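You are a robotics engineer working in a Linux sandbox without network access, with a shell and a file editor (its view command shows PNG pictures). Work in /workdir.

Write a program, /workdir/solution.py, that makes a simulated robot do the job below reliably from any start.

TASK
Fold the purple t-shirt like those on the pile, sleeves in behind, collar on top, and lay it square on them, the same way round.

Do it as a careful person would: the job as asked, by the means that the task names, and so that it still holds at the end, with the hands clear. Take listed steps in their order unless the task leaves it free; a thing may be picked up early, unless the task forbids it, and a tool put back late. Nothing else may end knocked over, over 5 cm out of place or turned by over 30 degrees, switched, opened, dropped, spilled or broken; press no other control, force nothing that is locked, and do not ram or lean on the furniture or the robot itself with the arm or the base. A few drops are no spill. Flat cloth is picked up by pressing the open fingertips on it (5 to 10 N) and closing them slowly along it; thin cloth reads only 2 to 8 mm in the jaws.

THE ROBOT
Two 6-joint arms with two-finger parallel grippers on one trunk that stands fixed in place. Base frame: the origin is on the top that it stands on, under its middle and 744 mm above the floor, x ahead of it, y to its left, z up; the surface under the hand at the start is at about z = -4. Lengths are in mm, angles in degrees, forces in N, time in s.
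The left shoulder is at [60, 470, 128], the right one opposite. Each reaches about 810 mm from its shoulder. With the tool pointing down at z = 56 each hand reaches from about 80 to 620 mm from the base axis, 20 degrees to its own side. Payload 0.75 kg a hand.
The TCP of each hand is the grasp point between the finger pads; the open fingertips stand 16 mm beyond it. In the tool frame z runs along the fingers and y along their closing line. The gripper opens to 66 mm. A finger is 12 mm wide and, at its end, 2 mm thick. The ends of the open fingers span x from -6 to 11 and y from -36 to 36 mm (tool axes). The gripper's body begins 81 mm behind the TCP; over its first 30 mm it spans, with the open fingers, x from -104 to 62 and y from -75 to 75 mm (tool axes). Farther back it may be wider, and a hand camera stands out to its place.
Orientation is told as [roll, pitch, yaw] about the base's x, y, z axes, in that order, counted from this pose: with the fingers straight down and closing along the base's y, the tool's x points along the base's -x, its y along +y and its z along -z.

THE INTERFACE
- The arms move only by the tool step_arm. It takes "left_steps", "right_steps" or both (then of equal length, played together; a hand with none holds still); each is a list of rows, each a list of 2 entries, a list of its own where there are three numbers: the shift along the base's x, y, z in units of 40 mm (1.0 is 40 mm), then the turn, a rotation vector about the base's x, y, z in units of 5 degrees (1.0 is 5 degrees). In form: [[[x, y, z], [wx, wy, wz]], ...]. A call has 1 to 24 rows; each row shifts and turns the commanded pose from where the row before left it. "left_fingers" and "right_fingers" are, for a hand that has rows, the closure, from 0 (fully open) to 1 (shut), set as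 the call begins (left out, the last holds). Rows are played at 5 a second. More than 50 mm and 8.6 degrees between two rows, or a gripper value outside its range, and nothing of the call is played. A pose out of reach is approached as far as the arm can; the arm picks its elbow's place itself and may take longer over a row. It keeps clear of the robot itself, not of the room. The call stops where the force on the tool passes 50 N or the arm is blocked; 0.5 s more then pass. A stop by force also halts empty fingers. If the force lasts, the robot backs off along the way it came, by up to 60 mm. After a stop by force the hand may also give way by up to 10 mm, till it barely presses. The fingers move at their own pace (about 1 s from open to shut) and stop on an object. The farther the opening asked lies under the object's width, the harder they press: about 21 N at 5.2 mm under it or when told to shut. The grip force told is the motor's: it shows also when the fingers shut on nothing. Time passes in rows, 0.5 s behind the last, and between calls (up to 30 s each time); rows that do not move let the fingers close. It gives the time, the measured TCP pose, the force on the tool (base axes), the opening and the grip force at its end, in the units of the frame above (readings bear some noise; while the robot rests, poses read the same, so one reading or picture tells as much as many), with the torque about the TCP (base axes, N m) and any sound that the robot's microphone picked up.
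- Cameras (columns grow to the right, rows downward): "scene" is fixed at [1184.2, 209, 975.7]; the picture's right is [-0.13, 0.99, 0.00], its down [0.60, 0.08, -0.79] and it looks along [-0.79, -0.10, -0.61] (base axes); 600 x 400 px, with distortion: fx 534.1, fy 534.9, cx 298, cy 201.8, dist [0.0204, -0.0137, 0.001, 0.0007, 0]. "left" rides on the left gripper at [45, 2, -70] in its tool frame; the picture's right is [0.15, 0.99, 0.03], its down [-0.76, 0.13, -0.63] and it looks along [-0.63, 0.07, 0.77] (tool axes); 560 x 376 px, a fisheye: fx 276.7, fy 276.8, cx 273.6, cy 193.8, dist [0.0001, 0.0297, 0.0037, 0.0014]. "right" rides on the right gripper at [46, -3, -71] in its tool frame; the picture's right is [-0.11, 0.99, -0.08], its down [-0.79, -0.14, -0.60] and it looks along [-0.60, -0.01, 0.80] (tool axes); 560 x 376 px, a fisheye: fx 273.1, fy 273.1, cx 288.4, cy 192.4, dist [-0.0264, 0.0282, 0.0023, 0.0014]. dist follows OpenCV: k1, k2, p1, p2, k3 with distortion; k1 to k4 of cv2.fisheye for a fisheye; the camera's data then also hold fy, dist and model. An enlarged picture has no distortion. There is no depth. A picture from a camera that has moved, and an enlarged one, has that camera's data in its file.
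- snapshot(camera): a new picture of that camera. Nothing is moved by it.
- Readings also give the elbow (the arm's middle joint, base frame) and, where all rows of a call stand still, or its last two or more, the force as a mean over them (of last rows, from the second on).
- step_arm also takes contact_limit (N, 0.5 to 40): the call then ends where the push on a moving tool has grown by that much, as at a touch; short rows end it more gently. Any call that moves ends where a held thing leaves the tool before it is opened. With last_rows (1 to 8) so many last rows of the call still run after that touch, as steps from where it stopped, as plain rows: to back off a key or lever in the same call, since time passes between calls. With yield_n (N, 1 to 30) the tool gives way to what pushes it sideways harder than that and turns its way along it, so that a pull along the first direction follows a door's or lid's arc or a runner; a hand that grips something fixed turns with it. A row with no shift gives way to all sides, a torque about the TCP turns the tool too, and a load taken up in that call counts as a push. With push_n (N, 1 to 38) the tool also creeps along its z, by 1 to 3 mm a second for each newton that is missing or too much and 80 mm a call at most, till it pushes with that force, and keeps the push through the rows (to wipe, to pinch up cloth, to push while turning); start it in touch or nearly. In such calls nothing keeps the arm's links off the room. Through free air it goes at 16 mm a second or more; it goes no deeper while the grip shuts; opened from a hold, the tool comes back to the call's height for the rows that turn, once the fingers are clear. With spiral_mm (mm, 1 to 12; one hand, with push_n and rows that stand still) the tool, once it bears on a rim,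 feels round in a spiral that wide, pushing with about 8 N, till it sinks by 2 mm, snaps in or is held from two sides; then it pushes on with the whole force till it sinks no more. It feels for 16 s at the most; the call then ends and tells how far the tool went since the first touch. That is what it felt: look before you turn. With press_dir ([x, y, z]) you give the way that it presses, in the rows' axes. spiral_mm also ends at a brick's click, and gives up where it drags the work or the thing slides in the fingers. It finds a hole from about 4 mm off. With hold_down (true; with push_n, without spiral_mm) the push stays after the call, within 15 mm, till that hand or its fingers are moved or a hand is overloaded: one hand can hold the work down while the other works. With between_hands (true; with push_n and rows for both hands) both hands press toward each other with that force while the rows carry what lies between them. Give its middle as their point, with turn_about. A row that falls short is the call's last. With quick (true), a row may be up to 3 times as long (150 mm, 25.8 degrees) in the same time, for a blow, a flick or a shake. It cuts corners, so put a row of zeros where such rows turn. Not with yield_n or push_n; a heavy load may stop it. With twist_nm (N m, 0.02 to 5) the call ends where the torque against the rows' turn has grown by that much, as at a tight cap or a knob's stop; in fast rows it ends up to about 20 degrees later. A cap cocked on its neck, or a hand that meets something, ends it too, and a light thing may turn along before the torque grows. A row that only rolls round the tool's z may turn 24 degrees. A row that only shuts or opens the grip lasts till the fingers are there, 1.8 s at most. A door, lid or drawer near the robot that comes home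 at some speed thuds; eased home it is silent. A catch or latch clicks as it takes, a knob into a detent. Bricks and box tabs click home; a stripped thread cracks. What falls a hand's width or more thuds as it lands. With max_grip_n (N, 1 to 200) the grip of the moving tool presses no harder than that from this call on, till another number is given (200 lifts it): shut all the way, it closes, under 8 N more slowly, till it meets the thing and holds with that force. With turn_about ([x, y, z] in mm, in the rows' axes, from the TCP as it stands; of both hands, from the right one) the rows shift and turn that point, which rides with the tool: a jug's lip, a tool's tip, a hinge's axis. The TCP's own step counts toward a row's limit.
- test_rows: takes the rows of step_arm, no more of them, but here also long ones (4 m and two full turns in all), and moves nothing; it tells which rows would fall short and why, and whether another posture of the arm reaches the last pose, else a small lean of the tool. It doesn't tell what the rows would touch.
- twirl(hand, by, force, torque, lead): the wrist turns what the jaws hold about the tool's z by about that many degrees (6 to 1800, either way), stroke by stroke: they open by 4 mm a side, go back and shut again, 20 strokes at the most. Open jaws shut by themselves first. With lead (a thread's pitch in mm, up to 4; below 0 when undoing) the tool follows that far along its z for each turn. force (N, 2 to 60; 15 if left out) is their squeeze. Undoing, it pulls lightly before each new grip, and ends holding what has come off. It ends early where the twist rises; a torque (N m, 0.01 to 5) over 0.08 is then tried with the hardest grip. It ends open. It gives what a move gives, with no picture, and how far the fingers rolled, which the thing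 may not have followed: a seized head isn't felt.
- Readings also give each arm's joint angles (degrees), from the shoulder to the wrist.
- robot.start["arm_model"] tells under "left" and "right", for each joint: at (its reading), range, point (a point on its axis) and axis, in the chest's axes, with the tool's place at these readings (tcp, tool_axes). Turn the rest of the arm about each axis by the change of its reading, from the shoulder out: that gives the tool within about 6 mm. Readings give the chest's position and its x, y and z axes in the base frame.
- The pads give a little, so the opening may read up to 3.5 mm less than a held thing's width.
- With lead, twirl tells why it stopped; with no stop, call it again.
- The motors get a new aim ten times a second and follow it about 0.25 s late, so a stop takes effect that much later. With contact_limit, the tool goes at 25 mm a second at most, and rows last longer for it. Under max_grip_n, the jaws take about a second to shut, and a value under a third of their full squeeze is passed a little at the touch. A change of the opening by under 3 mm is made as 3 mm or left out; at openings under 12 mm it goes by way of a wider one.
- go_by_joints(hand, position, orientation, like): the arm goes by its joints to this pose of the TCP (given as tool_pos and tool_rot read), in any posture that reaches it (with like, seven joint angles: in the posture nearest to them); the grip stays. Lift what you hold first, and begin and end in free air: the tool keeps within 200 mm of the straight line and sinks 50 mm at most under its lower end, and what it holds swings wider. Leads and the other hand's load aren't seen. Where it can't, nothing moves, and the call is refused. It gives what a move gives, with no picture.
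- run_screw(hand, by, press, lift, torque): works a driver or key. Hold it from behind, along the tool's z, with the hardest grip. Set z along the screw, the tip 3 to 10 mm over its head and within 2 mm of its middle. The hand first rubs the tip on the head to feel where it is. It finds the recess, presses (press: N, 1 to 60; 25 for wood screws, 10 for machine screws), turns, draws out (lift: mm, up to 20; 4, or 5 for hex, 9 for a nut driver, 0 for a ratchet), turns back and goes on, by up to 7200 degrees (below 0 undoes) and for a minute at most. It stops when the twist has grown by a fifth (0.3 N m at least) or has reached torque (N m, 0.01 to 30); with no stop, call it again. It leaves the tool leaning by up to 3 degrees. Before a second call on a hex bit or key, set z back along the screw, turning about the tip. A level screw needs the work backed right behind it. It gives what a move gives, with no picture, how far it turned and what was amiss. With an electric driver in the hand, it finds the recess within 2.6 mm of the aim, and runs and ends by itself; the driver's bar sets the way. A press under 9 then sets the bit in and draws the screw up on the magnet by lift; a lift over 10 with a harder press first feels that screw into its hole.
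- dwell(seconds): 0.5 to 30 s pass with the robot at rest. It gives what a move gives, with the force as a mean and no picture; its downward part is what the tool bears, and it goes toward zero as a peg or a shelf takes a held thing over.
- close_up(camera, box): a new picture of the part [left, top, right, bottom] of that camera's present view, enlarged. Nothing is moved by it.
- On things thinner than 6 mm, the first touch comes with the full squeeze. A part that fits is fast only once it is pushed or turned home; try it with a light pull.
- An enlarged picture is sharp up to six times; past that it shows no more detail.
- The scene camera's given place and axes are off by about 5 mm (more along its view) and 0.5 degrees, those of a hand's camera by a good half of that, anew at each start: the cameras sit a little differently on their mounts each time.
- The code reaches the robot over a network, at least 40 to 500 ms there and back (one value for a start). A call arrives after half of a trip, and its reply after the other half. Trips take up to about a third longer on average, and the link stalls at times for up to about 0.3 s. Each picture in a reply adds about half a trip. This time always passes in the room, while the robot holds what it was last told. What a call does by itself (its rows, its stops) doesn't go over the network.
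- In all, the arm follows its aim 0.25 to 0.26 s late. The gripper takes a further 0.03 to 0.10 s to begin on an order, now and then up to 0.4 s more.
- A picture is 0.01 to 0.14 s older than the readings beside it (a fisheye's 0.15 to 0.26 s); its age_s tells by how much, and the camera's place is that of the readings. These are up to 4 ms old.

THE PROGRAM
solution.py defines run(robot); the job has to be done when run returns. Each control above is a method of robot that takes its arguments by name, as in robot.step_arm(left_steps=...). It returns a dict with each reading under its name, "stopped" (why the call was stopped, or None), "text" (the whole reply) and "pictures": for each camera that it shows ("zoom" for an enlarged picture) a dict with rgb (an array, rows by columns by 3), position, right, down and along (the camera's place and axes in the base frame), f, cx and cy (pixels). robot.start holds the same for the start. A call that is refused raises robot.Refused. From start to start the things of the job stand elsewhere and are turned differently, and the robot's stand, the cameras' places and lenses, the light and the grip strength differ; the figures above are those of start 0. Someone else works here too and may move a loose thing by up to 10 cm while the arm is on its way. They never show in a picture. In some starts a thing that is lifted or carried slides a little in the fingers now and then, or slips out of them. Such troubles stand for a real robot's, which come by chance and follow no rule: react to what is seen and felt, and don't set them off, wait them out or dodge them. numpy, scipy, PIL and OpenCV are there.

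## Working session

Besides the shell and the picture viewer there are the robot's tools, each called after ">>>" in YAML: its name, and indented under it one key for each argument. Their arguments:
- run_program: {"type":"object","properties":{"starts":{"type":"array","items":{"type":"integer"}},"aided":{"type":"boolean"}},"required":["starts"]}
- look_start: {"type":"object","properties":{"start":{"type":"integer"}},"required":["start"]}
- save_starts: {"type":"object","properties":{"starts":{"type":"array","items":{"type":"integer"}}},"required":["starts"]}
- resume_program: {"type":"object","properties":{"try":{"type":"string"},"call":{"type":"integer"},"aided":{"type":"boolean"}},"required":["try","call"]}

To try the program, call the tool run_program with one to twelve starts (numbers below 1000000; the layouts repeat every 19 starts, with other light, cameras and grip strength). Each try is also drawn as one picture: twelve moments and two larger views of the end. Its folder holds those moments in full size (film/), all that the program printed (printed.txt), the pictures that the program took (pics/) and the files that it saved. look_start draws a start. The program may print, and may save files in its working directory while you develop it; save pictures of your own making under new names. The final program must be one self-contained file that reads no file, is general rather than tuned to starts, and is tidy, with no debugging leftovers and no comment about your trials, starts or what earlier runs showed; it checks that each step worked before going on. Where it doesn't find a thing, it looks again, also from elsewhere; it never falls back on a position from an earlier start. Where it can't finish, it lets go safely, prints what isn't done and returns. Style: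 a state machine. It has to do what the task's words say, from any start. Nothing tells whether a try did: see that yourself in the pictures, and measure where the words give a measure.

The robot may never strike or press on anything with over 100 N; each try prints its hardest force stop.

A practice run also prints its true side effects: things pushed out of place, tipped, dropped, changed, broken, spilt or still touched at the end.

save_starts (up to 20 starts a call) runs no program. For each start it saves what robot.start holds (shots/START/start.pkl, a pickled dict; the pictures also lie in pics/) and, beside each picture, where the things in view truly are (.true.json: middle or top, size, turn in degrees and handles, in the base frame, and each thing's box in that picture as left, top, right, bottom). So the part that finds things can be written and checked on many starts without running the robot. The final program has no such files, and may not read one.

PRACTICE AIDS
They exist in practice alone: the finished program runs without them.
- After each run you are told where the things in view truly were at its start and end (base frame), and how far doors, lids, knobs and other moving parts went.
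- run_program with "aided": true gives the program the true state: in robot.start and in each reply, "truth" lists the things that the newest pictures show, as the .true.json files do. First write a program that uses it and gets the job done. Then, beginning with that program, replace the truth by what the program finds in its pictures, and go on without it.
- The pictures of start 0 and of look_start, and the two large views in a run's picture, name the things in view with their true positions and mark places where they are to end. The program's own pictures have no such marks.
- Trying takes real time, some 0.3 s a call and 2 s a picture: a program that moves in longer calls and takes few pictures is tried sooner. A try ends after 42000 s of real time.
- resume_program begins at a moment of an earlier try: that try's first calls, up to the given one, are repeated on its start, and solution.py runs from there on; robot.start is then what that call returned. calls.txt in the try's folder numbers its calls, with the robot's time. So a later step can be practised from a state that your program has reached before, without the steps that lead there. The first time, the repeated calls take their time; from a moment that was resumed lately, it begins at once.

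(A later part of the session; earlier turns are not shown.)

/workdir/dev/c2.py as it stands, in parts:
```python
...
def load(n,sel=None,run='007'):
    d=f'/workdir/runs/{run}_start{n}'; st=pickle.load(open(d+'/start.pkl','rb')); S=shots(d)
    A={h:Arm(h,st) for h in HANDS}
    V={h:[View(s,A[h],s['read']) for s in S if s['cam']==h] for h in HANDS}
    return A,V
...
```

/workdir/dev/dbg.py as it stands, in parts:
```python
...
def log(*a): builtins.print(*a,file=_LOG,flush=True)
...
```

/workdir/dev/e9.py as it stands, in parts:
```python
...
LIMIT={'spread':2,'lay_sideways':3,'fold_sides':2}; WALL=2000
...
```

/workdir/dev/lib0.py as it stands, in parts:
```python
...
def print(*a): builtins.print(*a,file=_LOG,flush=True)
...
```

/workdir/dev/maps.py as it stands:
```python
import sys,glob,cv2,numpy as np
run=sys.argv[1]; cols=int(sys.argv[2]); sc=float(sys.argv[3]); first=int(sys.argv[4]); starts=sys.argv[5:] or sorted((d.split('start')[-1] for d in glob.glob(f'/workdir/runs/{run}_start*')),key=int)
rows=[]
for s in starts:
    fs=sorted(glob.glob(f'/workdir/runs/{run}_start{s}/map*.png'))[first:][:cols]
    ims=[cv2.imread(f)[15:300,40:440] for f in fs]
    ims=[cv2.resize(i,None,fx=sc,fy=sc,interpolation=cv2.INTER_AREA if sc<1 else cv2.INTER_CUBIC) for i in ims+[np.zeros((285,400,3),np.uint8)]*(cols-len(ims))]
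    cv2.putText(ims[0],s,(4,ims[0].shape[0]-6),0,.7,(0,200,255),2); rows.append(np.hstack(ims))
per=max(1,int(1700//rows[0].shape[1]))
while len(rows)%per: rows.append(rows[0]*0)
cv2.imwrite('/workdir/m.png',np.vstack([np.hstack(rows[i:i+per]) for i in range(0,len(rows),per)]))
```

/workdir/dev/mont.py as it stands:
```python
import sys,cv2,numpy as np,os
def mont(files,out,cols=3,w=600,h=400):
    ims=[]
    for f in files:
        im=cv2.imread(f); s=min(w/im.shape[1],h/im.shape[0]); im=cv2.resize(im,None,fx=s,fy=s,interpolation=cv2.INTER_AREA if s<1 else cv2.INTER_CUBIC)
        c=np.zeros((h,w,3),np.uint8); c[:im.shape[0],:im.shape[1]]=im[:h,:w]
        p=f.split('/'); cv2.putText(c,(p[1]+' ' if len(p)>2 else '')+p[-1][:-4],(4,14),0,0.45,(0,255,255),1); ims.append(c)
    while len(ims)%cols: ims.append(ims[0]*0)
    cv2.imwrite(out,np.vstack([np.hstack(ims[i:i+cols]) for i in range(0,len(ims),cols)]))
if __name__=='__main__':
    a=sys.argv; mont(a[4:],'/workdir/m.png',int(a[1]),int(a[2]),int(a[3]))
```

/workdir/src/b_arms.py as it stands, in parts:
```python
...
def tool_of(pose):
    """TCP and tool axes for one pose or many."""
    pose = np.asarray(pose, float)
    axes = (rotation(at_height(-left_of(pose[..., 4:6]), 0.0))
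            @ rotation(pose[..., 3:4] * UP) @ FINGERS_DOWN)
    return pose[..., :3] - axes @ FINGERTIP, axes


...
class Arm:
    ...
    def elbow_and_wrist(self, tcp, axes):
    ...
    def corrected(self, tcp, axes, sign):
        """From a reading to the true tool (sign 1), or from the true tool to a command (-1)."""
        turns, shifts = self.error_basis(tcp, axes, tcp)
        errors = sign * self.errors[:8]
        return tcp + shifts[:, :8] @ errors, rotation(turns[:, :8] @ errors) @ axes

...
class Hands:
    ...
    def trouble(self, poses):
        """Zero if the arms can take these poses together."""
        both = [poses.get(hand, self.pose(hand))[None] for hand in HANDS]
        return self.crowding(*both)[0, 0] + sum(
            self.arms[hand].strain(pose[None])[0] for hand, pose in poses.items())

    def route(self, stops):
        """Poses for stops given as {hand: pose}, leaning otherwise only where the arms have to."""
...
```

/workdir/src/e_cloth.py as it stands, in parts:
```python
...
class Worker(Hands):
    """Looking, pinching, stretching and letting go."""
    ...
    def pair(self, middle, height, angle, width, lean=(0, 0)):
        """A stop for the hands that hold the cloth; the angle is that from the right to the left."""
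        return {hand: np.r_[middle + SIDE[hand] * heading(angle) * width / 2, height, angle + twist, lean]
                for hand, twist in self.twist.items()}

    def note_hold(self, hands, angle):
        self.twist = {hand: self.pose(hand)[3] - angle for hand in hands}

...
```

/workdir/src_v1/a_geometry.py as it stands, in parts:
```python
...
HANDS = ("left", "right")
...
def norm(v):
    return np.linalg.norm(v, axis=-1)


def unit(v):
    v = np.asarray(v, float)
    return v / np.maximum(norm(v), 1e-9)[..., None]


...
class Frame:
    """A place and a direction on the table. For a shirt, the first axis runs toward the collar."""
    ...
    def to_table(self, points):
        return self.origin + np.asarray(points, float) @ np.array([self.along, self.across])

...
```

>>> run_program:
  starts: [0,4,6,18,9,2,20,8,12,14,13,3]
  aided: true

```text
start 0: the program ran to its end; ended at 205 s after 123 calls; force stops 0; side effects: none; picture: runs/012_start0/film.png
truly, at the start (base frame, mm): purple t-shirt middle [264.0, -166.0, 21.0], its own corners (two of the hem, then the upper outer ends) [[248.0, -156.0, -3.0], [271.0, -219.0, -3.0], [286.0, -258.0, 1.0], [213.0, -81.0, -4.0]], the middle of its top edge [243.0, -279.0, -3.0], 24% lying open; folded t-shirt middle [264.0, 314.0, 27.0], turned 81.0 degrees; folded t-shirt middle [255.0, 316.0, 6.0], turned 78.0 degrees
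truly, at the end (base frame, mm): purple t-shirt middle [239.0, 309.0, 56.0], its own corners (two of the hem, then the upper outer ends) [[199.0, 335.0, 39.0], [193.0, 366.0, 38.0], [142.0, 329.0, 27.0], [176.0, 258.0, 38.0]], the middle of its top edge [155.0, 321.0, 44.0], 25% lying open

start 4: the program ran to its end; ended at 158 s after 116 calls; force stops 0; side effects: none; picture: runs/012_start4/film.png
truly, at the start (base frame, mm): purple t-shirt middle [282.0, -137.0, 21.0], its own corners (two of the hem, then the upper outer ends) [[267.0, -125.0, -4.0], [283.0, -190.0, -4.0], [293.0, -231.0, 0.0], [239.0, -47.0, -4.0]], the middle of its top edge [249.0, -247.0, -4.0], 24% lying open; folded t-shirt middle [183.0, 228.0, 26.0], turned 95.0 degrees; folded t-shirt middle [171.0, 220.0, 5.0], turned 93.0 degrees
truly, at the end (base frame, mm): purple t-shirt middle [160.0, 213.0, 52.0], its own corners (two of the hem, then the upper outer ends) [[86.0, 105.0, 3.0], [144.0, 216.0, 38.0], [146.0, 173.0, 63.0], [98.0, 252.0, 60.0]], the middle of its top edge [79.0, 206.0, 49.0], 24% lying open

start 6: the program ran to its end; ended at 260 s after 186 calls; force stops 0; side effects: none; picture: runs/012_start6/film.png
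truly, at the start (base frame, mm): purple t-shirt middle [210.0, 207.0, 23.0], its own corners (two of the hem, then the upper outer ends) [[228.0, 201.0, -2.0], [192.0, 257.0, -2.0], [169.0, 292.0, 2.0], [279.0, 136.0, -2.0]], the middle of its top edge [206.0, 322.0, -2.0], 24% lying open; folded t-shirt middle [288.0, -322.0, 28.0], turned -68.0 degrees; folded t-shirt middle [296.0, -309.0, 7.0], turned -71.0 degrees
truly, at the end (base frame, mm): purple t-shirt middle [215.0, 47.0, 5.0], its own corners (two of the hem, then the upper outer ends) [[170.0, -181.0, -1.0], [270.0, -13.0, 11.0], [109.0, 270.0, 15.0], [397.0, -38.0, -2.0]], the middle of its top edge [305.0, 189.0, 2.0], 64% lying open

start 18: the program ran to its end; ended at 203 s after 129 calls; force stops 1, the hardest at 85 N; side effects: kid pile on the floor; kid pile was pushed out of place; kid pile was pushed out of place; kid tee is still touched; picture: runs/012_start18/film.png
truly, at the start (base frame, mm): purple t-shirt middle [223.0, -172.0, 21.0], its own corners (two of the hem, then the upper outer ends) [[205.0, -166.0, -3.0], [242.0, -222.0, -3.0], [266.0, -257.0, 1.0], [153.0, -103.0, -4.0]], the middle of its top edge [230.0, -287.0, -3.0], 24% lying open; folded t-shirt middle [200.0, 238.0, 27.0], turned 64.0 degrees; folded t-shirt middle [191.0, 234.0, 5.0], turned 61.0 degrees
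truly, at the end (base frame, mm): purple t-shirt middle [141.0, 241.0, 15.0], its own corners (two of the hem, then the upper outer ends) [[110.0, 163.0, -3.0], [123.0, 342.0, -3.0], [101.0, 230.0, -4.0], [80.0, 236.0, 0.0]], the middle of its top edge [46.0, 205.0, -1.0], 29% lying open

start 9: the program ran to its end; ended at 220 s after 155 calls; force stops 0; side effects: none; picture: runs/012_start9/film.png
truly, at the start (base frame, mm): purple t-shirt middle [216.0, -266.0, 16.0], its own corners (two of the hem, then the upper outer ends) [[198.0, -259.0, -9.0], [231.0, -317.0, -8.0], [252.0, -354.0, -4.0], [151.0, -191.0, -9.0]], the middle of its top edge [214.0, -381.0, -8.0], 24% lying open; folded t-shirt middle [168.0, 229.0, 21.0], turned 113.0 degrees; folded t-shirt middle [160.0, 217.0, 0.0], turned 110.0 degrees
truly, at the end (base frame, mm): purple t-shirt middle [135.0, 205.0, 50.0], its own corners (two of the hem, then the upper outer ends) [[133.0, 85.0, 26.0], [146.0, 111.0, 2.0], [60.0, 172.0, 7.0], [96.0, 242.0, 59.0]], the middle of its top edge [76.0, 157.0, 37.0], 21% lying open

start 2: the program ran to its end; ended at 161 s after 115 calls; force stops 0; side effects: none; picture: runs/012_start2/film.png
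truly, at the start (base frame, mm): purple t-shirt middle [217.0, -180.0, 21.0], its own corners (two of the hem, then the upper outer ends) [[199.0, -176.0, -3.0], [241.0, -228.0, -3.0], [268.0, -261.0, 1.0], [141.0, -117.0, -3.0]], the middle of its top edge [234.0, -294.0, -3.0], 24% lying open; folded t-shirt middle [170.0, 257.0, 27.0], turned 96.0 degrees; folded t-shirt middle [161.0, 254.0, 6.0], turned 93.0 degrees
truly, at the end (base frame, mm): purple t-shirt middle [189.0, -84.0, 2.0], its own corners (two of the hem, then the upper outer ends) [[19.0, -261.0, 5.0], [194.0, -275.0, -3.0], [399.0, -29.0, -58.0], [165.0, 1.0, 8.0]], the middle of its top edge [217.0, 113.0, -2.0], 81% lying open

start 20: the program ran to its end; ended at 237 s after 129 calls; force stops 0; side effects: none; picture: runs/012_start20/film.png
truly, at the start (base frame, mm): purple t-shirt middle [240.0, 282.0, 19.0], its own corners (two of the hem, then the upper outer ends) [[258.0, 274.0, -6.0], [227.0, 334.0, -6.0], [208.0, 371.0, -2.0], [301.0, 204.0, -6.0]], the middle of its top edge [247.0, 397.0, -6.0], 24% lying open; folded t-shirt middle [141.0, -242.0, 24.0], turned -113.0 degrees; folded t-shirt middle [150.0, -242.0, 3.0], turned -116.0 degrees
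truly, at the end (base frame, mm): purple t-shirt middle [88.0, -225.0, 56.0], its own corners (two of the hem, then the upper outer ends) [[74.0, -166.0, 36.0], [92.0, -175.0, 41.0], [22.0, -197.0, 26.0], [30.0, -193.0, 26.0]], the middle of its top edge [23.0, -154.0, 57.0], 20% lying open

start 8: the program ran to its end; ended at 183 s after 124 calls; force stops 0; side effects: none; picture: runs/012_start8/film.png
truly, at the start (base frame, mm): purple t-shirt middle [112.0, -152.0, 25.0], its own corners (two of the hem, then the upper outer ends) [[99.0, -138.0, 0.0], [105.0, -205.0, 1.0], [109.0, -247.0, 5.0], [85.0, -57.0, 0.0]], the middle of its top edge [62.0, -256.0, 1.0], 24% lying open
truly, at the end (base frame, mm): purple t-shirt middle [100.0, 241.0, 56.0], its own corners (two of the hem, then the upper outer ends) [[72.0, 161.0, 42.0], [-13.0, 281.0, 14.0], [103.0, 172.0, 64.0], [66.0, 315.0, 54.0]], the middle of its top edge [26.0, 191.0, 49.0], 25% lying open

start 12: the program ran to its end; ended at 190 s after 128 calls; force stops 0; side effects: none; picture: runs/012_start12/film.png
truly, at the start (base frame, mm): purple t-shirt middle [118.0, -214.0, 17.0], its own corners (two of the hem, then the upper outer ends) [[99.0, -213.0, -7.0], [150.0, -256.0, -7.0], [183.0, -283.0, -3.0], [31.0, -166.0, -8.0]], the middle of its top edge [157.0, -322.0, -7.0], 24% lying open; folded t-shirt middle [115.0, 228.0, 23.0], turned 95.0 degrees; folded t-shirt middle [103.0, 221.0, 2.0], turned 92.0 degrees
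truly, at the end (base frame, mm): purple t-shirt middle [64.0, 219.0, 54.0], its own corners (two of the hem, then the upper outer ends) [[70.0, 97.0, -7.0], [106.0, 137.0, 36.0], [-12.0, 227.0, 27.0], [30.0, 179.0, 41.0]], the middle of its top edge [1.0, 250.0, 46.0], 22% lying open

start 14: the program ran to its end; ended at 199 s after 131 calls; force stops 0; side effects: none; picture: runs/012_start14/film.png
truly, at the start (base frame, mm): purple t-shirt middle [181.0, -87.0, 20.0], its own corners (two of the hem, then the upper outer ends) [[162.0, -83.0, -5.0], [203.0, -136.0, -5.0], [230.0, -168.0, -1.0], [105.0, -23.0, -5.0]], the middle of its top edge [196.0, -201.0, -5.0], 24% lying open; folded t-shirt middle [286.0, 302.0, 25.0], turned 92.0 degrees; folded t-shirt middle [275.0, 297.0, 4.0], turned 90.0 degrees
truly, at the end (base frame, mm): purple t-shirt middle [277.0, 298.0, 53.0], its own corners (two of the hem, then the upper outer ends) [[219.0, 234.0, 37.0], [223.0, 327.0, 38.0], [168.0, 380.0, -3.0], [216.0, 271.0, 36.0]], the middle of its top edge [191.0, 330.0, 45.0], 27% lying open

start 13: the program ran to its end; ended at 195 s after 132 calls; force stops 0; side effects: none; picture: runs/012_start13/film.png
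truly, at the start (base frame, mm): purple t-shirt middle [260.0, -225.0, 25.0], its own corners (two of the hem, then the upper outer ends) [[242.0, -225.0, 1.0], [292.0, -268.0, 1.0], [325.0, -295.0, 5.0], [174.0, -177.0, 1.0]], the middle of its top edge [299.0, -334.0, 1.0], 24% lying open; folded t-shirt middle [210.0, 253.0, 31.0], turned 87.0 degrees; folded t-shirt middle [200.0, 255.0, 10.0], turned 84.0 degrees
truly, at the end (base frame, mm): purple t-shirt middle [190.0, 260.0, 59.0], its own corners (two of the hem, then the upper outer ends) [[167.0, 189.0, 43.0], [128.0, 286.0, 46.0], [144.0, 245.0, 42.0], [138.0, 264.0, 50.0]], the middle of its top edge [105.0, 221.0, 43.0], 24% lying open

start 3: the program ran to its end; ended at 165 s after 113 calls; force stops 0; side effects: none; picture: runs/012_start3/film.png
truly, at the start (base frame, mm): purple t-shirt middle [229.0, -240.0, 21.0], its own corners (two of the hem, then the upper outer ends) [[213.0, -229.0, -3.0], [234.0, -293.0, -3.0], [247.0, -333.0, 1.0], [180.0, -154.0, -4.0]], the middle of its top edge [205.0, -352.0, -3.0], 24% lying open; folded t-shirt middle [250.0, 224.0, 27.0], turned 71.0 degrees; folded t-shirt middle [240.0, 225.0, 6.0], turned 68.0 degrees
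truly, at the end (base frame, mm): purple t-shirt middle [258.0, 211.0, 56.0], its own corners (two of the hem, then the upper outer ends) [[135.0, 167.0, 45.0], [198.0, 303.0, 57.0], [218.0, 204.0, 55.0], [193.0, 254.0, 56.0]], the middle of its top edge [173.0, 254.0, 60.0], 25% lying open
```

```bash
cd /workdir && cat > dev/st.sh <<'E'
for d in $(ls -d /workdir/runs/$1_start* | sort -V); do echo "== ${d##*start}: $(grep -E 'STATE|SETBACK|LIMIT|ERROR' $d/log.txt | grep -v -E 'STATE (inspect|prepare|check)' | sed 's/STATE //; s/; the commanded.*//; s/stopped in row//' | tr '\n' ';')"; done
E
sh dev/st.sh 012; python dev/maps.py 012 7 0.62 1 0 4 6 18 9 2 && cp m.png m1.png && python dev/maps.py 012 7 0.62 1 20 8 12 14 13 3
```

```text
== 0: spread;lay_sideways;fold_sides;halve;stack;
== 2: spread;lay_sideways;lay_sideways;lay_sideways;LIMIT lay_sideways;
== 3: spread;lay_sideways;fold_sides;halve;
== 4: spread;lay_sideways;fold_sides;halve;
== 6: spread;lay_sideways;lay_sideways;lay_sideways;fold_sides;halve;SETBACK an arm fell short of its pose;SETBACK2  8 (right hand): the held thing left the tool;spread;LIMIT lay_sideways;
== 8: spread;lay_sideways;fold_sides;halve;stack;
== 9: spread;lay_sideways;lay_sideways;fold_sides;halve;stack;
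== 12: spread;lay_sideways;fold_sides;halve;stack;
== 13: spread;lay_sideways;fold_sides;halve;stack;
== 14: spread;lay_sideways;fold_sides;halve;stack;
== 18: spread;lay_sideways;fold_sides;halve;SETBACK an arm fell short of its pose;SETBACK2 an arm fell short of its pose;spread;SETBACK an arm fell short of its pose;SETBACK2  3 (right hand): the force on the tool passed its limit at 85 N (the readings are from after the stop);LIMIT spread;
== 20: spread;lay_sideways;fold_sides;halve;stack;
```

View /workdir/m1.png

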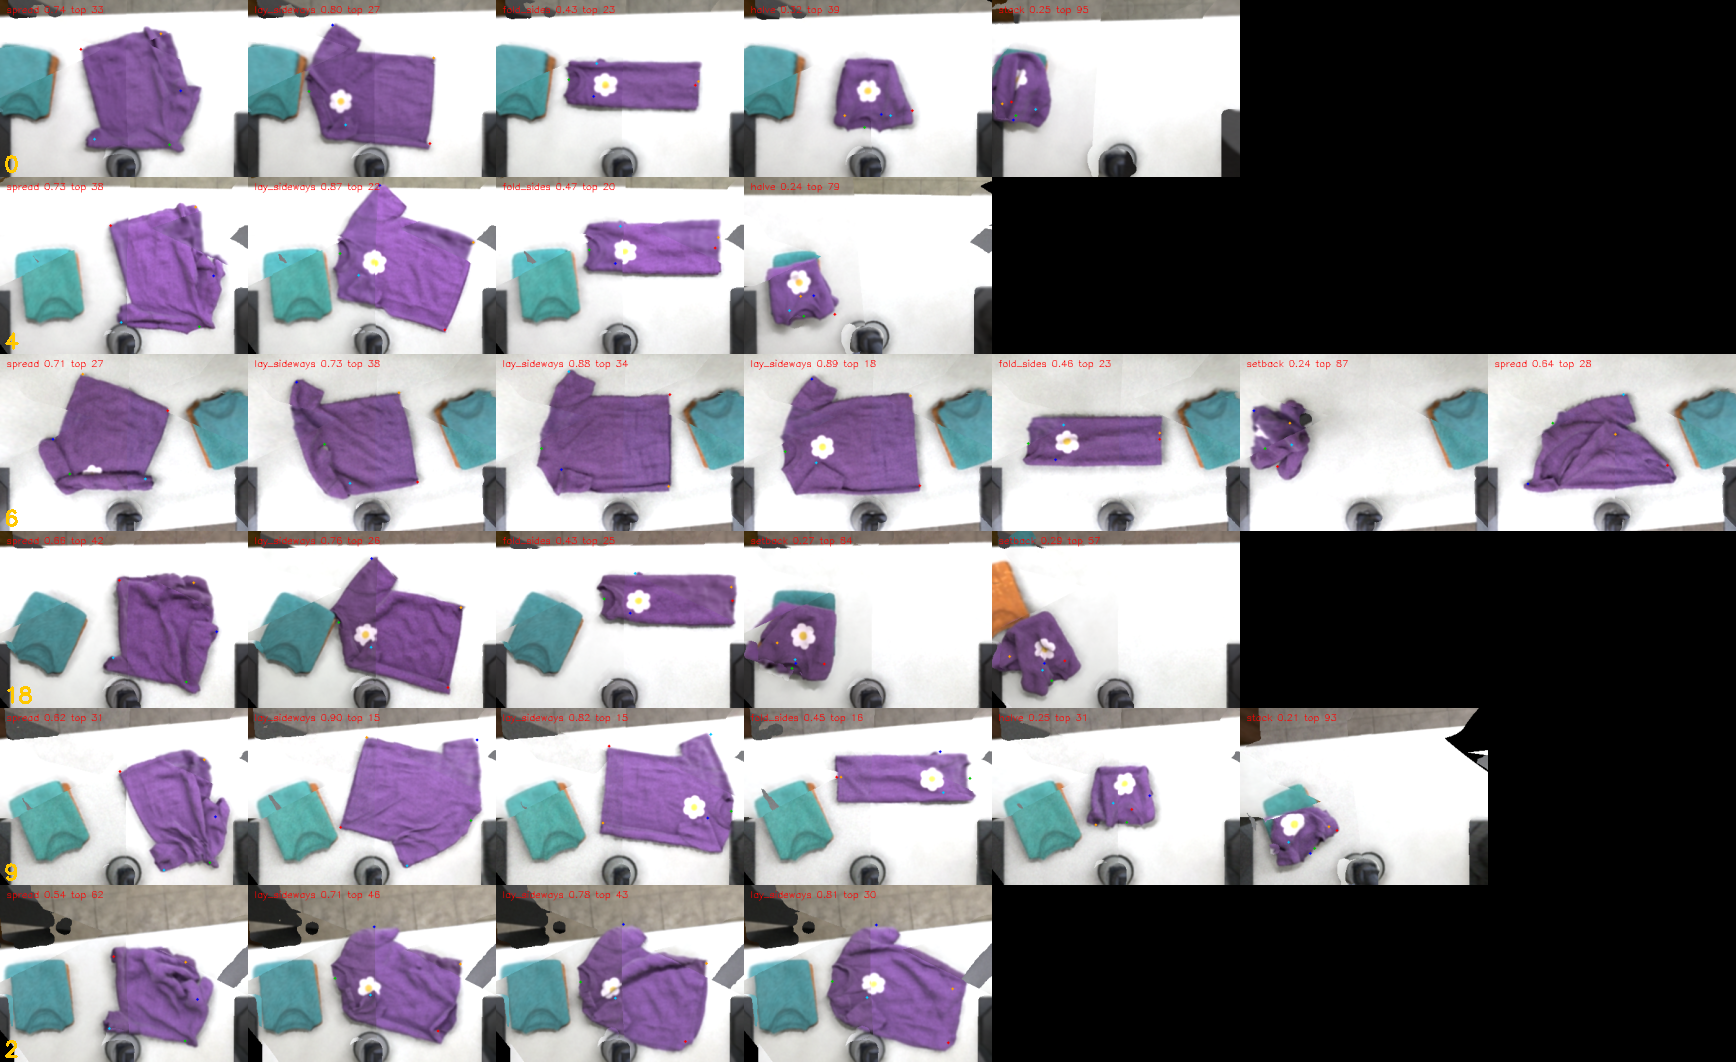

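View /workdir/m.png

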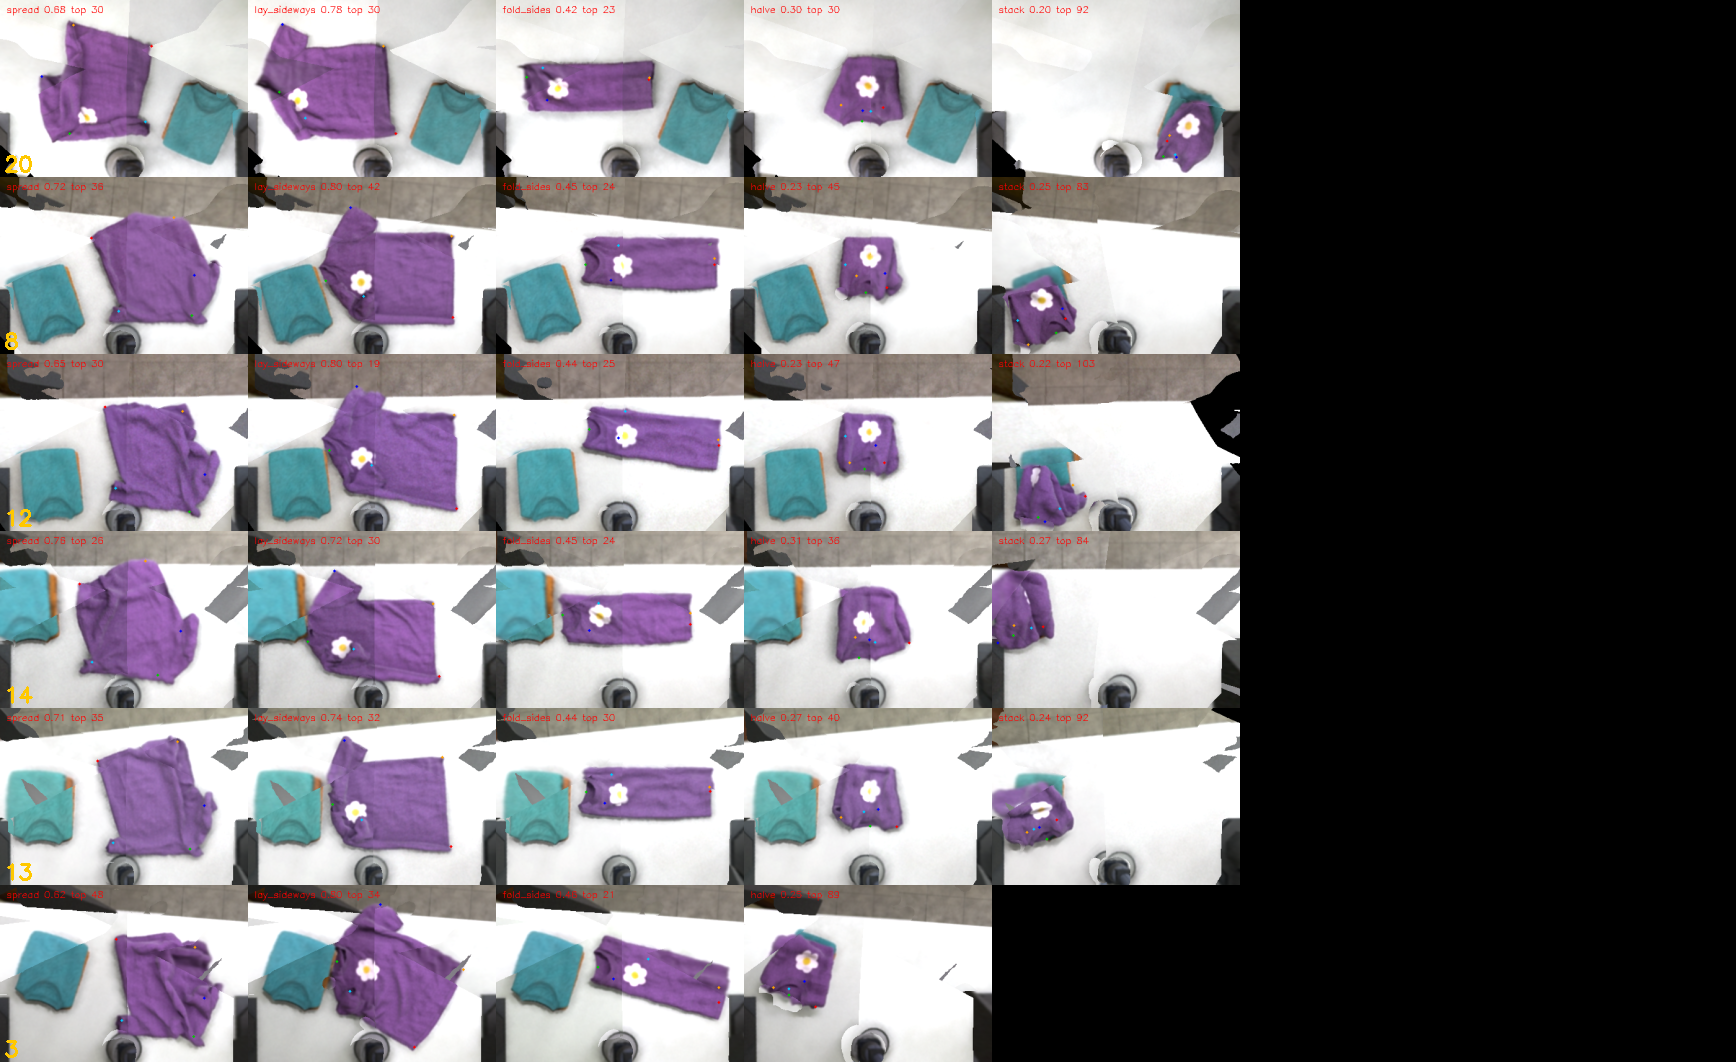

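```bash
cd /workdir; for s in 0 4 6 18 9 20 8 12 14 13 3; do echo "$s pile $(grep -m3 beyond runs/012_start$s/log.txt | tail -1 | cut -c13-) | site $(sed -n '/STATE fold_sides/,$p' runs/012_start$s/log.txt | grep -m1 site | cut -c15-) | $(sed -n '/STATE check_strip/,$p' runs/012_start$s/log.txt | grep beyond | cut -c13- | tr '\n' '|')"; done; python dev/mont.py 4 420 280 $(for s in 0 8 13 20; do ls runs/012_start$s/pics/*zoom*.png | tail -4; done)
```

```text
0 pile (array([206.9, 170.4]), array([267.1, 313.4]), -11, 'beyond 7') | site ([155., -50.]), 0.0) | (array([421.6, 147.4]), array([255.4, -43.7]), 88, 'beyond 9')|(array([221.3, 213. ]), array([228. ,  -9.7]), -178, 'beyond 25')|
4 pile (array([174.8, 176.6]), array([169. , 230.7]), 13, 'beyond 17') | site ([ 205., -110.]), 0.0) | (array([426. , 166.8]), array([ 299.4, -108.9]), 90, 'beyond 8')|
6 pile (array([206., 172.]), array([ 278.3, -325.8]), 23, 'beyond 6') | site ([155.,  60.]), 0.0) | (array([426.5, 156.6]), array([247. ,  66.8]), 89, 'beyond 15')|
18 pile (array([209.3, 171.3]), array([201.8, 236.4]), -27, 'beyond 8') | site ([ 215., -160.]), 0.0) | (array([425.6, 156.6]), array([ 308.2, -157.3]), 88, 'beyond 14')|
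9 pile (array([173.4, 154.9]), array([144.8, 223.2]), -65, 'beyond 7') | site ([ 205., -110.]), 0.0) | (array([417.1, 150.7]), array([ 301. , -110.1]), -89, 'beyond 22')|(array([194.3, 184.3]), array([247.2, -19.7]), 91, 'beyond 15')|
20 pile (array([184.4, 172. ]), array([ 121.2, -239.5]), -21, 'beyond 5') | site ([155., 100.]), 0.0) | (array([407.4, 151.8]), array([247.3,  99.7]), 91, 'beyond 7')|(array([206.2, 206.8]), array([239.7,   4.2]), 175, 'beyond 26')|
8 pile (array([174.5, 165.4]), array([107.9, 238.7]), -72, 'beyond 7') | site ([ 155., -100.]), 0.0) | (array([427.4, 161.6]), array([251.3, -99.9]), 89, 'beyond 9')|(array([178.3, 183.1]), array([241.5,  -4.8]), 89, 'beyond 17')|
12 pile (array([172.3, 174.2]), array([100.2, 233.1]), 9, 'beyond 9') | site ([ 165., -100.]), -5.0) | (array([427.9, 150.7]), array([ 261. , -109.5]), 82, 'beyond 8')|(array([185.8, 183.4]), array([241.4,   0.7]), 179, 'beyond 10')|
14 pile (array([206., 151.]), array([288.9, 293.5]), 0, 'beyond 21') | site ([155., -40.]), 0.0) | (array([414.7, 157.9]), array([244.4, -22.1]), 91, 'beyond 7')|(array([224.4, 214.8]), array([235.7, -13.6]), -174, 'beyond 16')|
13 pile (array([183.4, 160.8]), array([189.3, 256.3]), -83, 'beyond 35') | site ([ 155., -100.]), 0.0) | (array([407.8, 158.9]), array([255.7, -91. ]), 89, 'beyond 16')|(array([199.3, 192.9]), array([244.,   2.]), 88, 'beyond 15')|
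3 pile (array([209.1, 173.9]), array([252.3, 228.1]), -19, 'beyond 9') | site ([ 145., -110.]), -15.0) | (array([412.8, 164.3]), array([ 234.5, -133.6]), 72, 'beyond 19')|
```

View /workdir/m.png

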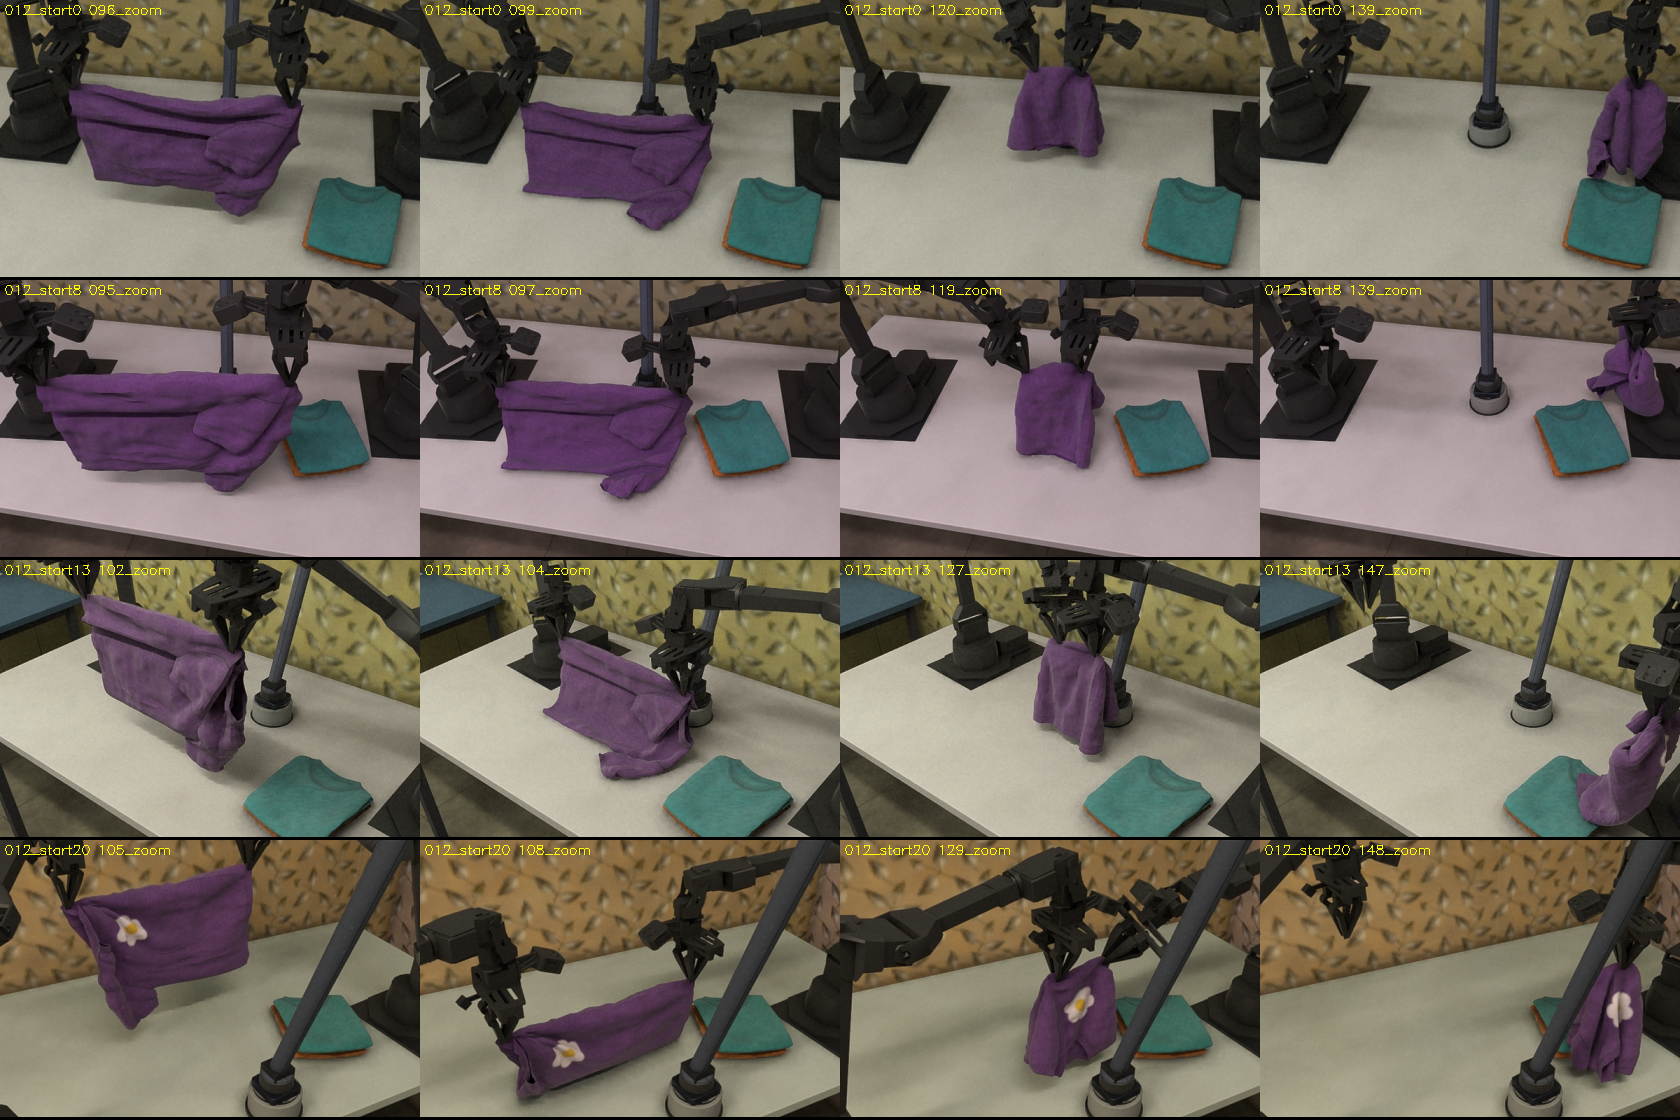

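```bash
cd /workdir && for s in 18 6; do sed -n '/STATE halve/,/SETBACK2/p' runs/012_start$s/log.txt | tail -9 | cut -c1-330; echo; done; sed -n '/STATE halve/,$p' runs/012_start4/log.txt | grep -E 'drape|pinch |set_fingers<pinch' | cut -c1-250; python - <<'E'
import json,glob,pickle,numpy as np
for n in range(19):
    T=[t for f in glob.glob(f'/workdir/shots/{n}/pics/*.true.json') for t in json.load(open(f))['things'] if t['name']=='folded t-shirt']
    T.sort(key=lambda t:-t['centre'][2]); print(n,T and (T[0]['centre'][:2],T[0]['yaw']+90),end='; ')
m=pickle.load(open('/workdir/shots/0/start.pkl','rb'))['arm_model']['left']; print({k:np.round(v).tolist() for k,v in m.items() if k in('range','at')})
E
grep -h -A0 test_rows runs/00*/log.txt runs/00*/printed.txt 2>/dev/null | head -5 | cut -c1-400
```

```text
#102 _m<drape<halve w1292 t156.3 L [108, 338, 287] F[2.0, -3.5, 1.9] g2.0/15 R [75, 239, 254] F[-0.8, -8.4, -0.1] g4.3/15 
#104 _m<drape<halve w1358 t161.0 L [305, 238, 63] F[-4.5, 1.7, 0.5] g2.0/16 R [266, 137, 64] F[0.1, 3.9, 6.4] g4.7/17 
#105 _m<set_fingers<let_go w1393 t163.2 L [308, 238, 61] F[-3.8, 3.3, 0.0] g30.0/0 R [265, 138, 64] F[2.1, 2.9, -0.3] g29.6/0 
#106 _m<let_go<drape w1420 t164.9 L [334, 223, 151] F[0.3, 0.3, -3.5] g30.0/0 R [278, 97, 115] F[-0.6, -0.6, -3.1] g29.6/0 
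#107 _m<let_go<drape w1428 t166.1  
SETBACK an arm fell short of its pose
#108 _m w1431 t170.6 R [249, -283, 71] F[0.7, 0.1, 2.6] g29.6/0 
#109 _m w1432 t171.8  
SETBACK2 an arm fell short of its pose

#142 _m<pinch<g<halve w1427 t196.1 L [185, 69, 21] F[-0.7, 1.1, 11.7] g42.6/0 R [302, 68, 20] F[0.9, 0.9, 6.2] g42.2/0 
#143 _m<press<pinch w1440 t196.9 L [185, 69, 21] F[-0.9, 1.6, 9.9] g42.6/0 R [302, 69, 19] F[0.3, 2.6, 9.7] g42.2/0 
#144 _m<set_fingers<pinch w1490 t199.8 L [185, 68, 21] F[0.4, -0.1, 10.4] g4.8/17 R [302, 69, 19] F[-2.3, -7.4, 5.9] g5.8/17 
   pinch {'left': array([188.7,  68.5,  -4. ,  -0.6,  36. ,  -0.4]), 'right': array([305.3,  67.2,  -4. ,   9.4,  11.8,   2. ])}
#145 _m<raise_crease<halve w1543 t203.2 L [192, 200, 278] F[-0.1, -0.9, -3.1] g4.5/17 R [306, 188, 248] F[4.3, 11.1, 2.2] g4.8/14 
#146 _m<raise_crease<halve w1553 t204.4  
SETBACK an arm fell short of its pose
#147 _m w1580 t207.0 L [251, 244, 375] F[-2.0, 1.6, -5.5] g4.5/16 R [250, 36, 394] F[-1.7, -4.1, -3.3] g0.0/20 EXTRA ['stopped in row 8 (right hand): the held thing left the tool; the commanded pose is now the measured one']
SETBACK2 stopped in row 8 (right hand): the held thing left the tool; the commanded pose is now the measured one

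#102 _m<press<pinch w911 t131.7 L [355, -88, 22] F[-3.2, 7.1, 8.4] g42.9/0 R [229, -85, 18] F[0.0, 0.1, 7.7] g43.3/0 
#103 _m<set_fingers<pinch w965 t134.2 L [355, -90, 22] F[-1.5, 4.2, 7.6] g5.7/17 R [230, -84, 18] F[0.4, -1.6, 10.4] g5.7/28 
   pinch {'left': array([362.8, -83.8,  -4. , -19.9,  22.6,  -8.2]), 'right': array([236. , -84.1,  -4. ,   0.1,  44. ,   0.1])}
#106 _m<drape<halve w1100 t143.7 L [58, 267, 241] F[1.6, -6.8, 2.3] g4.6/15 R [72, 133, 250] F[-0.6, -6.8, -3.8] g5.3/15 
#108 _m<drape<halve w1165 t147.7 L [226, 322, 60] F[-3.4, -0.6, 0.8] g4.2/16 R [251, 178, 70] F[-5.5, -6.9, 2.2] g5.7/16 
#110 _m<let_go<drape w1215 t150.4 L [256, 327, 154] F[-0.1, -0.7, -2.9] g30.4/0 R [266, 149, 144] F[5.2, 9.9, 1.1] g29.6/0 
0 ([264.0, 314.0], 171.0); 1 ([141.0, -242.0], -23.0); 2 ([170.0, 257.0], 186.0); 3 ([250.0, 224.0], 161.0); 4 ([183.0, 228.0], 185.0); 5 ([77.0, -209.0], -25.0); 6 ([288.0, -322.0], 22.0); 7 ([309.0, -325.0], 34.0); 8 []; 9 ([168.0, 229.0], 203.0); 10 ([292.0, 223.0], 159.0); 11 ([272.0, 290.0], 197.0); 12 ([115.0, 228.0], 185.0); 13 ([210.0, 253.0], 177.0); 14 ([286.0, 302.0], 182.0); 15 ([283.0, 284.0], 169.0); 16 ([274.0, 293.0], 200.0); 17 ([212.0, 264.0], 197.0); 18 ([200.0, 238.0], 154.0); {'at': [0.0, -3.0, 0.0, 84.0, -0.0, 100.0, 0.0], 'range': [[-175.0, 175.0], [-104.0, 70.0], [0.0, 0.0], [2.0, 178.0], [-175.0, 175.0], [-105.0, 126.0], [-175.0, 175.0]]}
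```

```bash
cd /workdir && sed -n '143,147p' runs/012_start6/calls.txt | cut -c1-700; ls runs/012_start6; cd dev; python - <<'E'
from load import *
st=pickle.load(open('/workdir/runs/012_start6/start.pkl','rb')); E=pickle.load(open('/workdir/runs/012_start6/errors.pkl','rb'))
class R: start=st
H=Worker(R)
for h in HANDS: H.arms[h].errors=E[h]
H.arms['left'].pose=np.array([188.7,68.5,-4,-.6,36,-.4]); H.arms['right'].pose=np.array([305.3,67.2,-4,9.4,11.8,2])
H.note_hold(HANDS,179); F=Frame([247,68],89)
for p in H.route([H.pair(F.to_table([a,0]),z,179,117) for a,z in((15,66),(70,156),(130,267))]):
    print(p,H.trouble(p))
    for h in HANDS:
        A=H.arms[h]; tcp,ax=A.corrected(*tool_of(p[h]),-1.); e,w=A.elbow_and_wrist(tcp,ax); print('  ',h,tcp,norm(w-A.shoulder).round(),np.degrees(np.arccos(unit(w-e)@ax[:,2])).round())
print(E); print(st['arm_model']['right'])
E
```

```text
143 196.9 s step_arm
144 199.8 s step_arm
145 203.2 s step_arm
146 204.4 s dwell
147 207.0 s step_arm
calls.txt
errors.pkl
film
film.png
log.txt
map02.png
map03.png
map04.png
map05.png
map06.png
map07.png
map08.png
map09.png
pics
printed.txt
shots.pkl
solution.py
start.pkl
{'left': array([188.8,  84. ,  66. ,  -0.6,  36. ,  -0.4]), 'right': array([305.8,  82. ,  66. ,   9.4,  13.9,   8. ])} 0.0
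   left [183.4  85.3  82.3] 403.0 65.0
   right [301.2  82.   84.6] 578.0 75.0
{'left': array([189.7, 139. , 156. ,  -0.6,  36. ,  -0.4]), 'right': array([306.7, 137. , 156. ,   9.4,  16. ,  27.7])} 0.0
   left [184.2 140.7 172.7] 390.0 75.0
   right [302.6 131.1 174.4] 583.0 64.0
{'left': array([190.8, 199. , 267. ,  -0.6,   8. ,   0. ]), 'right': array([307.8, 197. , 267. ,   9.4,  16.6,  61.8])} 0.0
   left [191.7 202.1 283.8] 459.0 98.0
   right [307.8 182.4 281.6] 571.0 31.0
{'left': array([ 0.2, -0.4,  0.2, -0.8, -1.4, -0.8,  0.1,  0.3,  0.1, -0.1, -0. , -1.6,  0.4,  0.7]), 'right': array([ 0.5,  0.1,  0.3, -2.8, -0.3, -2.3,  0. ,  0.2, -0.2, -0.2, -0. , -1.5,  0.2, -0.2])}
{'at': [-0.01, -3.9, 0.0, 99.12, 0.03, 85.31, 0.11], 'range': [[-175.0, 175.0], [-104.0, 70.0], [0.0, 0.0], [2.0, 178.0], [-175.0, 175.0], [-105.0, 126.0], [-175.0, 175.0]], 'point': [[60.0, -470.0, -48.0], [60.0, -470.0, 0.0], [60.0, -470.0, 0.0], [99.0, -470.0, 303.4], [298.2, -470.1, 285.2], [397.8, -470.1, 276.1], [396.8, -470.0, 171.4]], 'axis': [[0.0, 0.0, 1.0], [0.0003, 1.0, 0.0], [0.0, 0.0, 0.0], [0.0003, 1.0, 0.0], [0.9959, -0.0003, -0.0909], [0.0003, 1.0, 0.0006], [-0.0092, 0.0006, -1.0]], 'slides': [False, False, False, False, False, False, False], 'tcp': [396.0, -470.0, 76.4], 'tool_axes': [[-1.0, 0.0031, 0.0084], [0.0031, 1.0, 0.0005], [-0.0084, 0.0006, -1.0]]}
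```

```bash
cd /workdir && grep -h -o "EXTRA.*" runs/*/log.txt runs/*/printed.txt 2>/dev/null | sed 's/[0-9.]\+/N/g' | sort | uniq -c | sort -rn | cut -c1-420 | head -20; grep -h -i -E "reach|allow|short" runs/00[1-7]*/printed.txt runs/00[1-7]*/log.txt 2>/dev/null | sed 's/[0-9.]\+/N/g' | sort | uniq -c | sort -rn | cut -c1-400 | head -8; sed -n '/SETBACK2 an arm/,$p' runs/012_start18/log.txt | cut -c1-220 | head -30
```

```text
     33 EXTRA ['stops so far: N']
     13 EXTRA ['stopped in row N (right hand): the held thing left the tool; the commanded pose is now the measured one']
      6 EXTRA ['stopped in row N (left hand): the held thing left the tool; the commanded pose is now the measured one']
      2 EXTRA ['stops so far: N, the hardest at N N']
      2 EXTRA ["left hand out of reach, approached as far as the arm can: row N (row N: the arm would meet the robot's body; short by N mm and N degrees)"]
      1 EXTRA ['stops so far: N, the hardest at N N', 'stopped in row N (right hand): the force on the tool passed its limit at N N (the readings are from after the stop); the commanded pose is now the measured one']
      1 EXTRA ['stops so far: N', 'stopped in row N (right hand): the arm was blocked (hand on the other arm); the commanded pose is now the measured one']
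      1 EXTRA ['stops so far: N', 'stopped in row N (left hand): the arm was blocked (hand on the other arm); the commanded pose is now the measured one']
      1 EXTRA ['heard: thud, thud', 'stops so far: N, the hardest at N N']
      1 right joints allow a turn about the tool's z of: [N, -N]
      1 right hand would fall short: row N (row N: the arm is stretched; short by N mm and N degrees; no clear posture reaches the last pose from here)
      1 ['right_elbow: [N, -N, N]', "right joints allow a turn about the tool's z of: [N, -N]", 'chest position: [N, N, N]', 'chest axes: [[N, N, N], [N, N, N], [N, N, N]]']
      1 ['right_elbow: [N, -N, N]', "right joints allow a turn about the tool's z of: [N, -N]", 'chest position: [N, N, N]', 'chest axes: [[N, N, N], [N, N, N], [-N, -N, N]]']
      1 ['right_elbow: [N, -N, N]', "right joints allow a turn about the tool's z of: [N, -N]", 'chest position: [-N, N, N]', 'chest axes: [[N, N, N], [N, N, N], [N, N, N]]']
      1 ['right_elbow: [N, -N, N]', "right joints allow a turn about the tool's z of: [N, -N]", 'chest position: [-N, -N, N]', 'chest axes: [[N, N, N], [N, N, -N], [-N, N, N]]']
      1 ['right_elbow: [N, -N, N]', "left joints allow a turn about the tool's z of: [N, -N]", 'chest position: [N, N, N]', 'chest axes: [[N, N, N], [N, N, N], [N, N, N]]']
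      1 ['right_elbow: [N, -N, N]', "left joints allow a turn about the tool's z of: [N, -N]", 'chest position: [N, N, N]', 'chest axes: [[N, N, N], [N, N, -N], [-N, N, N]]']
SETBACK2 an arm fell short of its pose
#110 _m<set_fingers w1433 t173.2 L [335, 223, 153] F[-1.3, 0.6, -3.0] g42.9/0 R [249, -284, 68] F[0.4, 0.0, 2.7] g42.5/0 
STATE inspect
#111 _m<survey<survey<survey w1435 t177.2 L [214, 166, 499] F[0.4, -0.3, -3.0] g65.9/0 R [218, -169, 490] F[1.1, 1.7, -0.1] g65.5/0 
#114 _m<set_fingers<survey w1439 t180.7 L [214, 166, 502] F[1.0, -2.2, -0.7] g12.5/0 R [218, -169, 490] F[0.7, 1.4, -0.7] g12.9/0 
LOOK setback 47776.0 {'own_corners': [[100.0, 139.0, 23.0], [167.0, 292.0, 36.0], [101.0, 232.0, 17.0], [113.0, 234.0, 40.0]], 'neck': [86.0, 244.0, 36.0], 'top_z': 84.0, 'lies_open': 0.27}
STATE spread
   site (array([ 75., -90.]), -15.0)
#117 _m<go_outward<stand_by<hang_up w1443 t184.8 L [280, 235, 318] F[-0.1, -1.2, 1.2] g12.5/0 R [284, -241, 310] F[-0.1, -0.1, 0.8] g12.9/0 
#118 _m<pinch<g<hang_up w1446 t187.3 L [52, 177, 123] F[-0.7, 0.1, 2.4] g42.5/0 R [132, 120, 98] F[-1.8, -6.5, 0.2] g42.9/0 
#119 _m<pinch<g<hang_up w1475 t189.0 L [52, 176, 13] F[-0.9, -0.4, 2.9] g42.5/0 R [130, 139, 45] F[-1.9, -0.7, 23.8] g42.9/0 
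#120 _m<pinch<g<hang_up w1495 t190.2  
SETBACK an arm fell short of its pose
#121 _m<set_fingers<let_go w1524 t191.6 L [53, 176, 12] F[0.6, -0.1, 1.8] g30.0/0 R [126, 142, 44] F[-3.8, -1.0, 30.6] g28.9/0 
#122 _m<let_go w1554 t192.8 L [46, 177, 18] F[-0.9, -2.8, 0.4] g30.0/0 R [127, 128, 28] F[0.6, -1.0, -2.1] g29.2/0 EXTRA ['stops so far: 1, the hardest at 85 N', 'stopped in row 3 (right hand): the force on the tool pass
SETBACK2 stopped in row 3 (right hand): the force on the tool passed its limit at 85 N (the readings are from after the stop); the commanded pose is now the measured one
#123 _m<set_fingers w1568 t194.3 L [48, 177, 18] F[-1.5, -2.7, -0.1] g43.3/0 R [126, 129, 30] F[-0.8, -0.7, -2.2] g43.3/0 EXTRA ['heard: thud, thud', 'stops so far: 1, the hardest at 85 N']
STATE inspect
#124 _m<survey<survey<survey w1607 t198.4 L [216, 164, 495] F[0.9, -1.1, -0.3] g65.9/0 R [218, -161, 523] F[1.1, 1.0, -3.4] g65.9/0 EXTRA ['stops so far: 1, the hardest at 85 N']
#127 _m<set_fingers<survey w1632 t202.1 L [216, 165, 496] F[0.2, -1.2, -0.8] g12.9/0 R [218, -161, 526] F[0.6, -0.1, -3.5] g13.3/0 EXTRA ['stops so far: 1, the hardest at 85 N']
LOOK setback 46464.0 {'own_corners': [[110.0, 163.0, -3.0], [123.0, 342.0, -3.0], [101.0, 230.0, -4.0], [80.0, 236.0, 0.0]], 'neck': [46.0, 205.0, -1.0], 'top_z': 57.0, 'lies_open': 0.29}
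LIMIT spread
```

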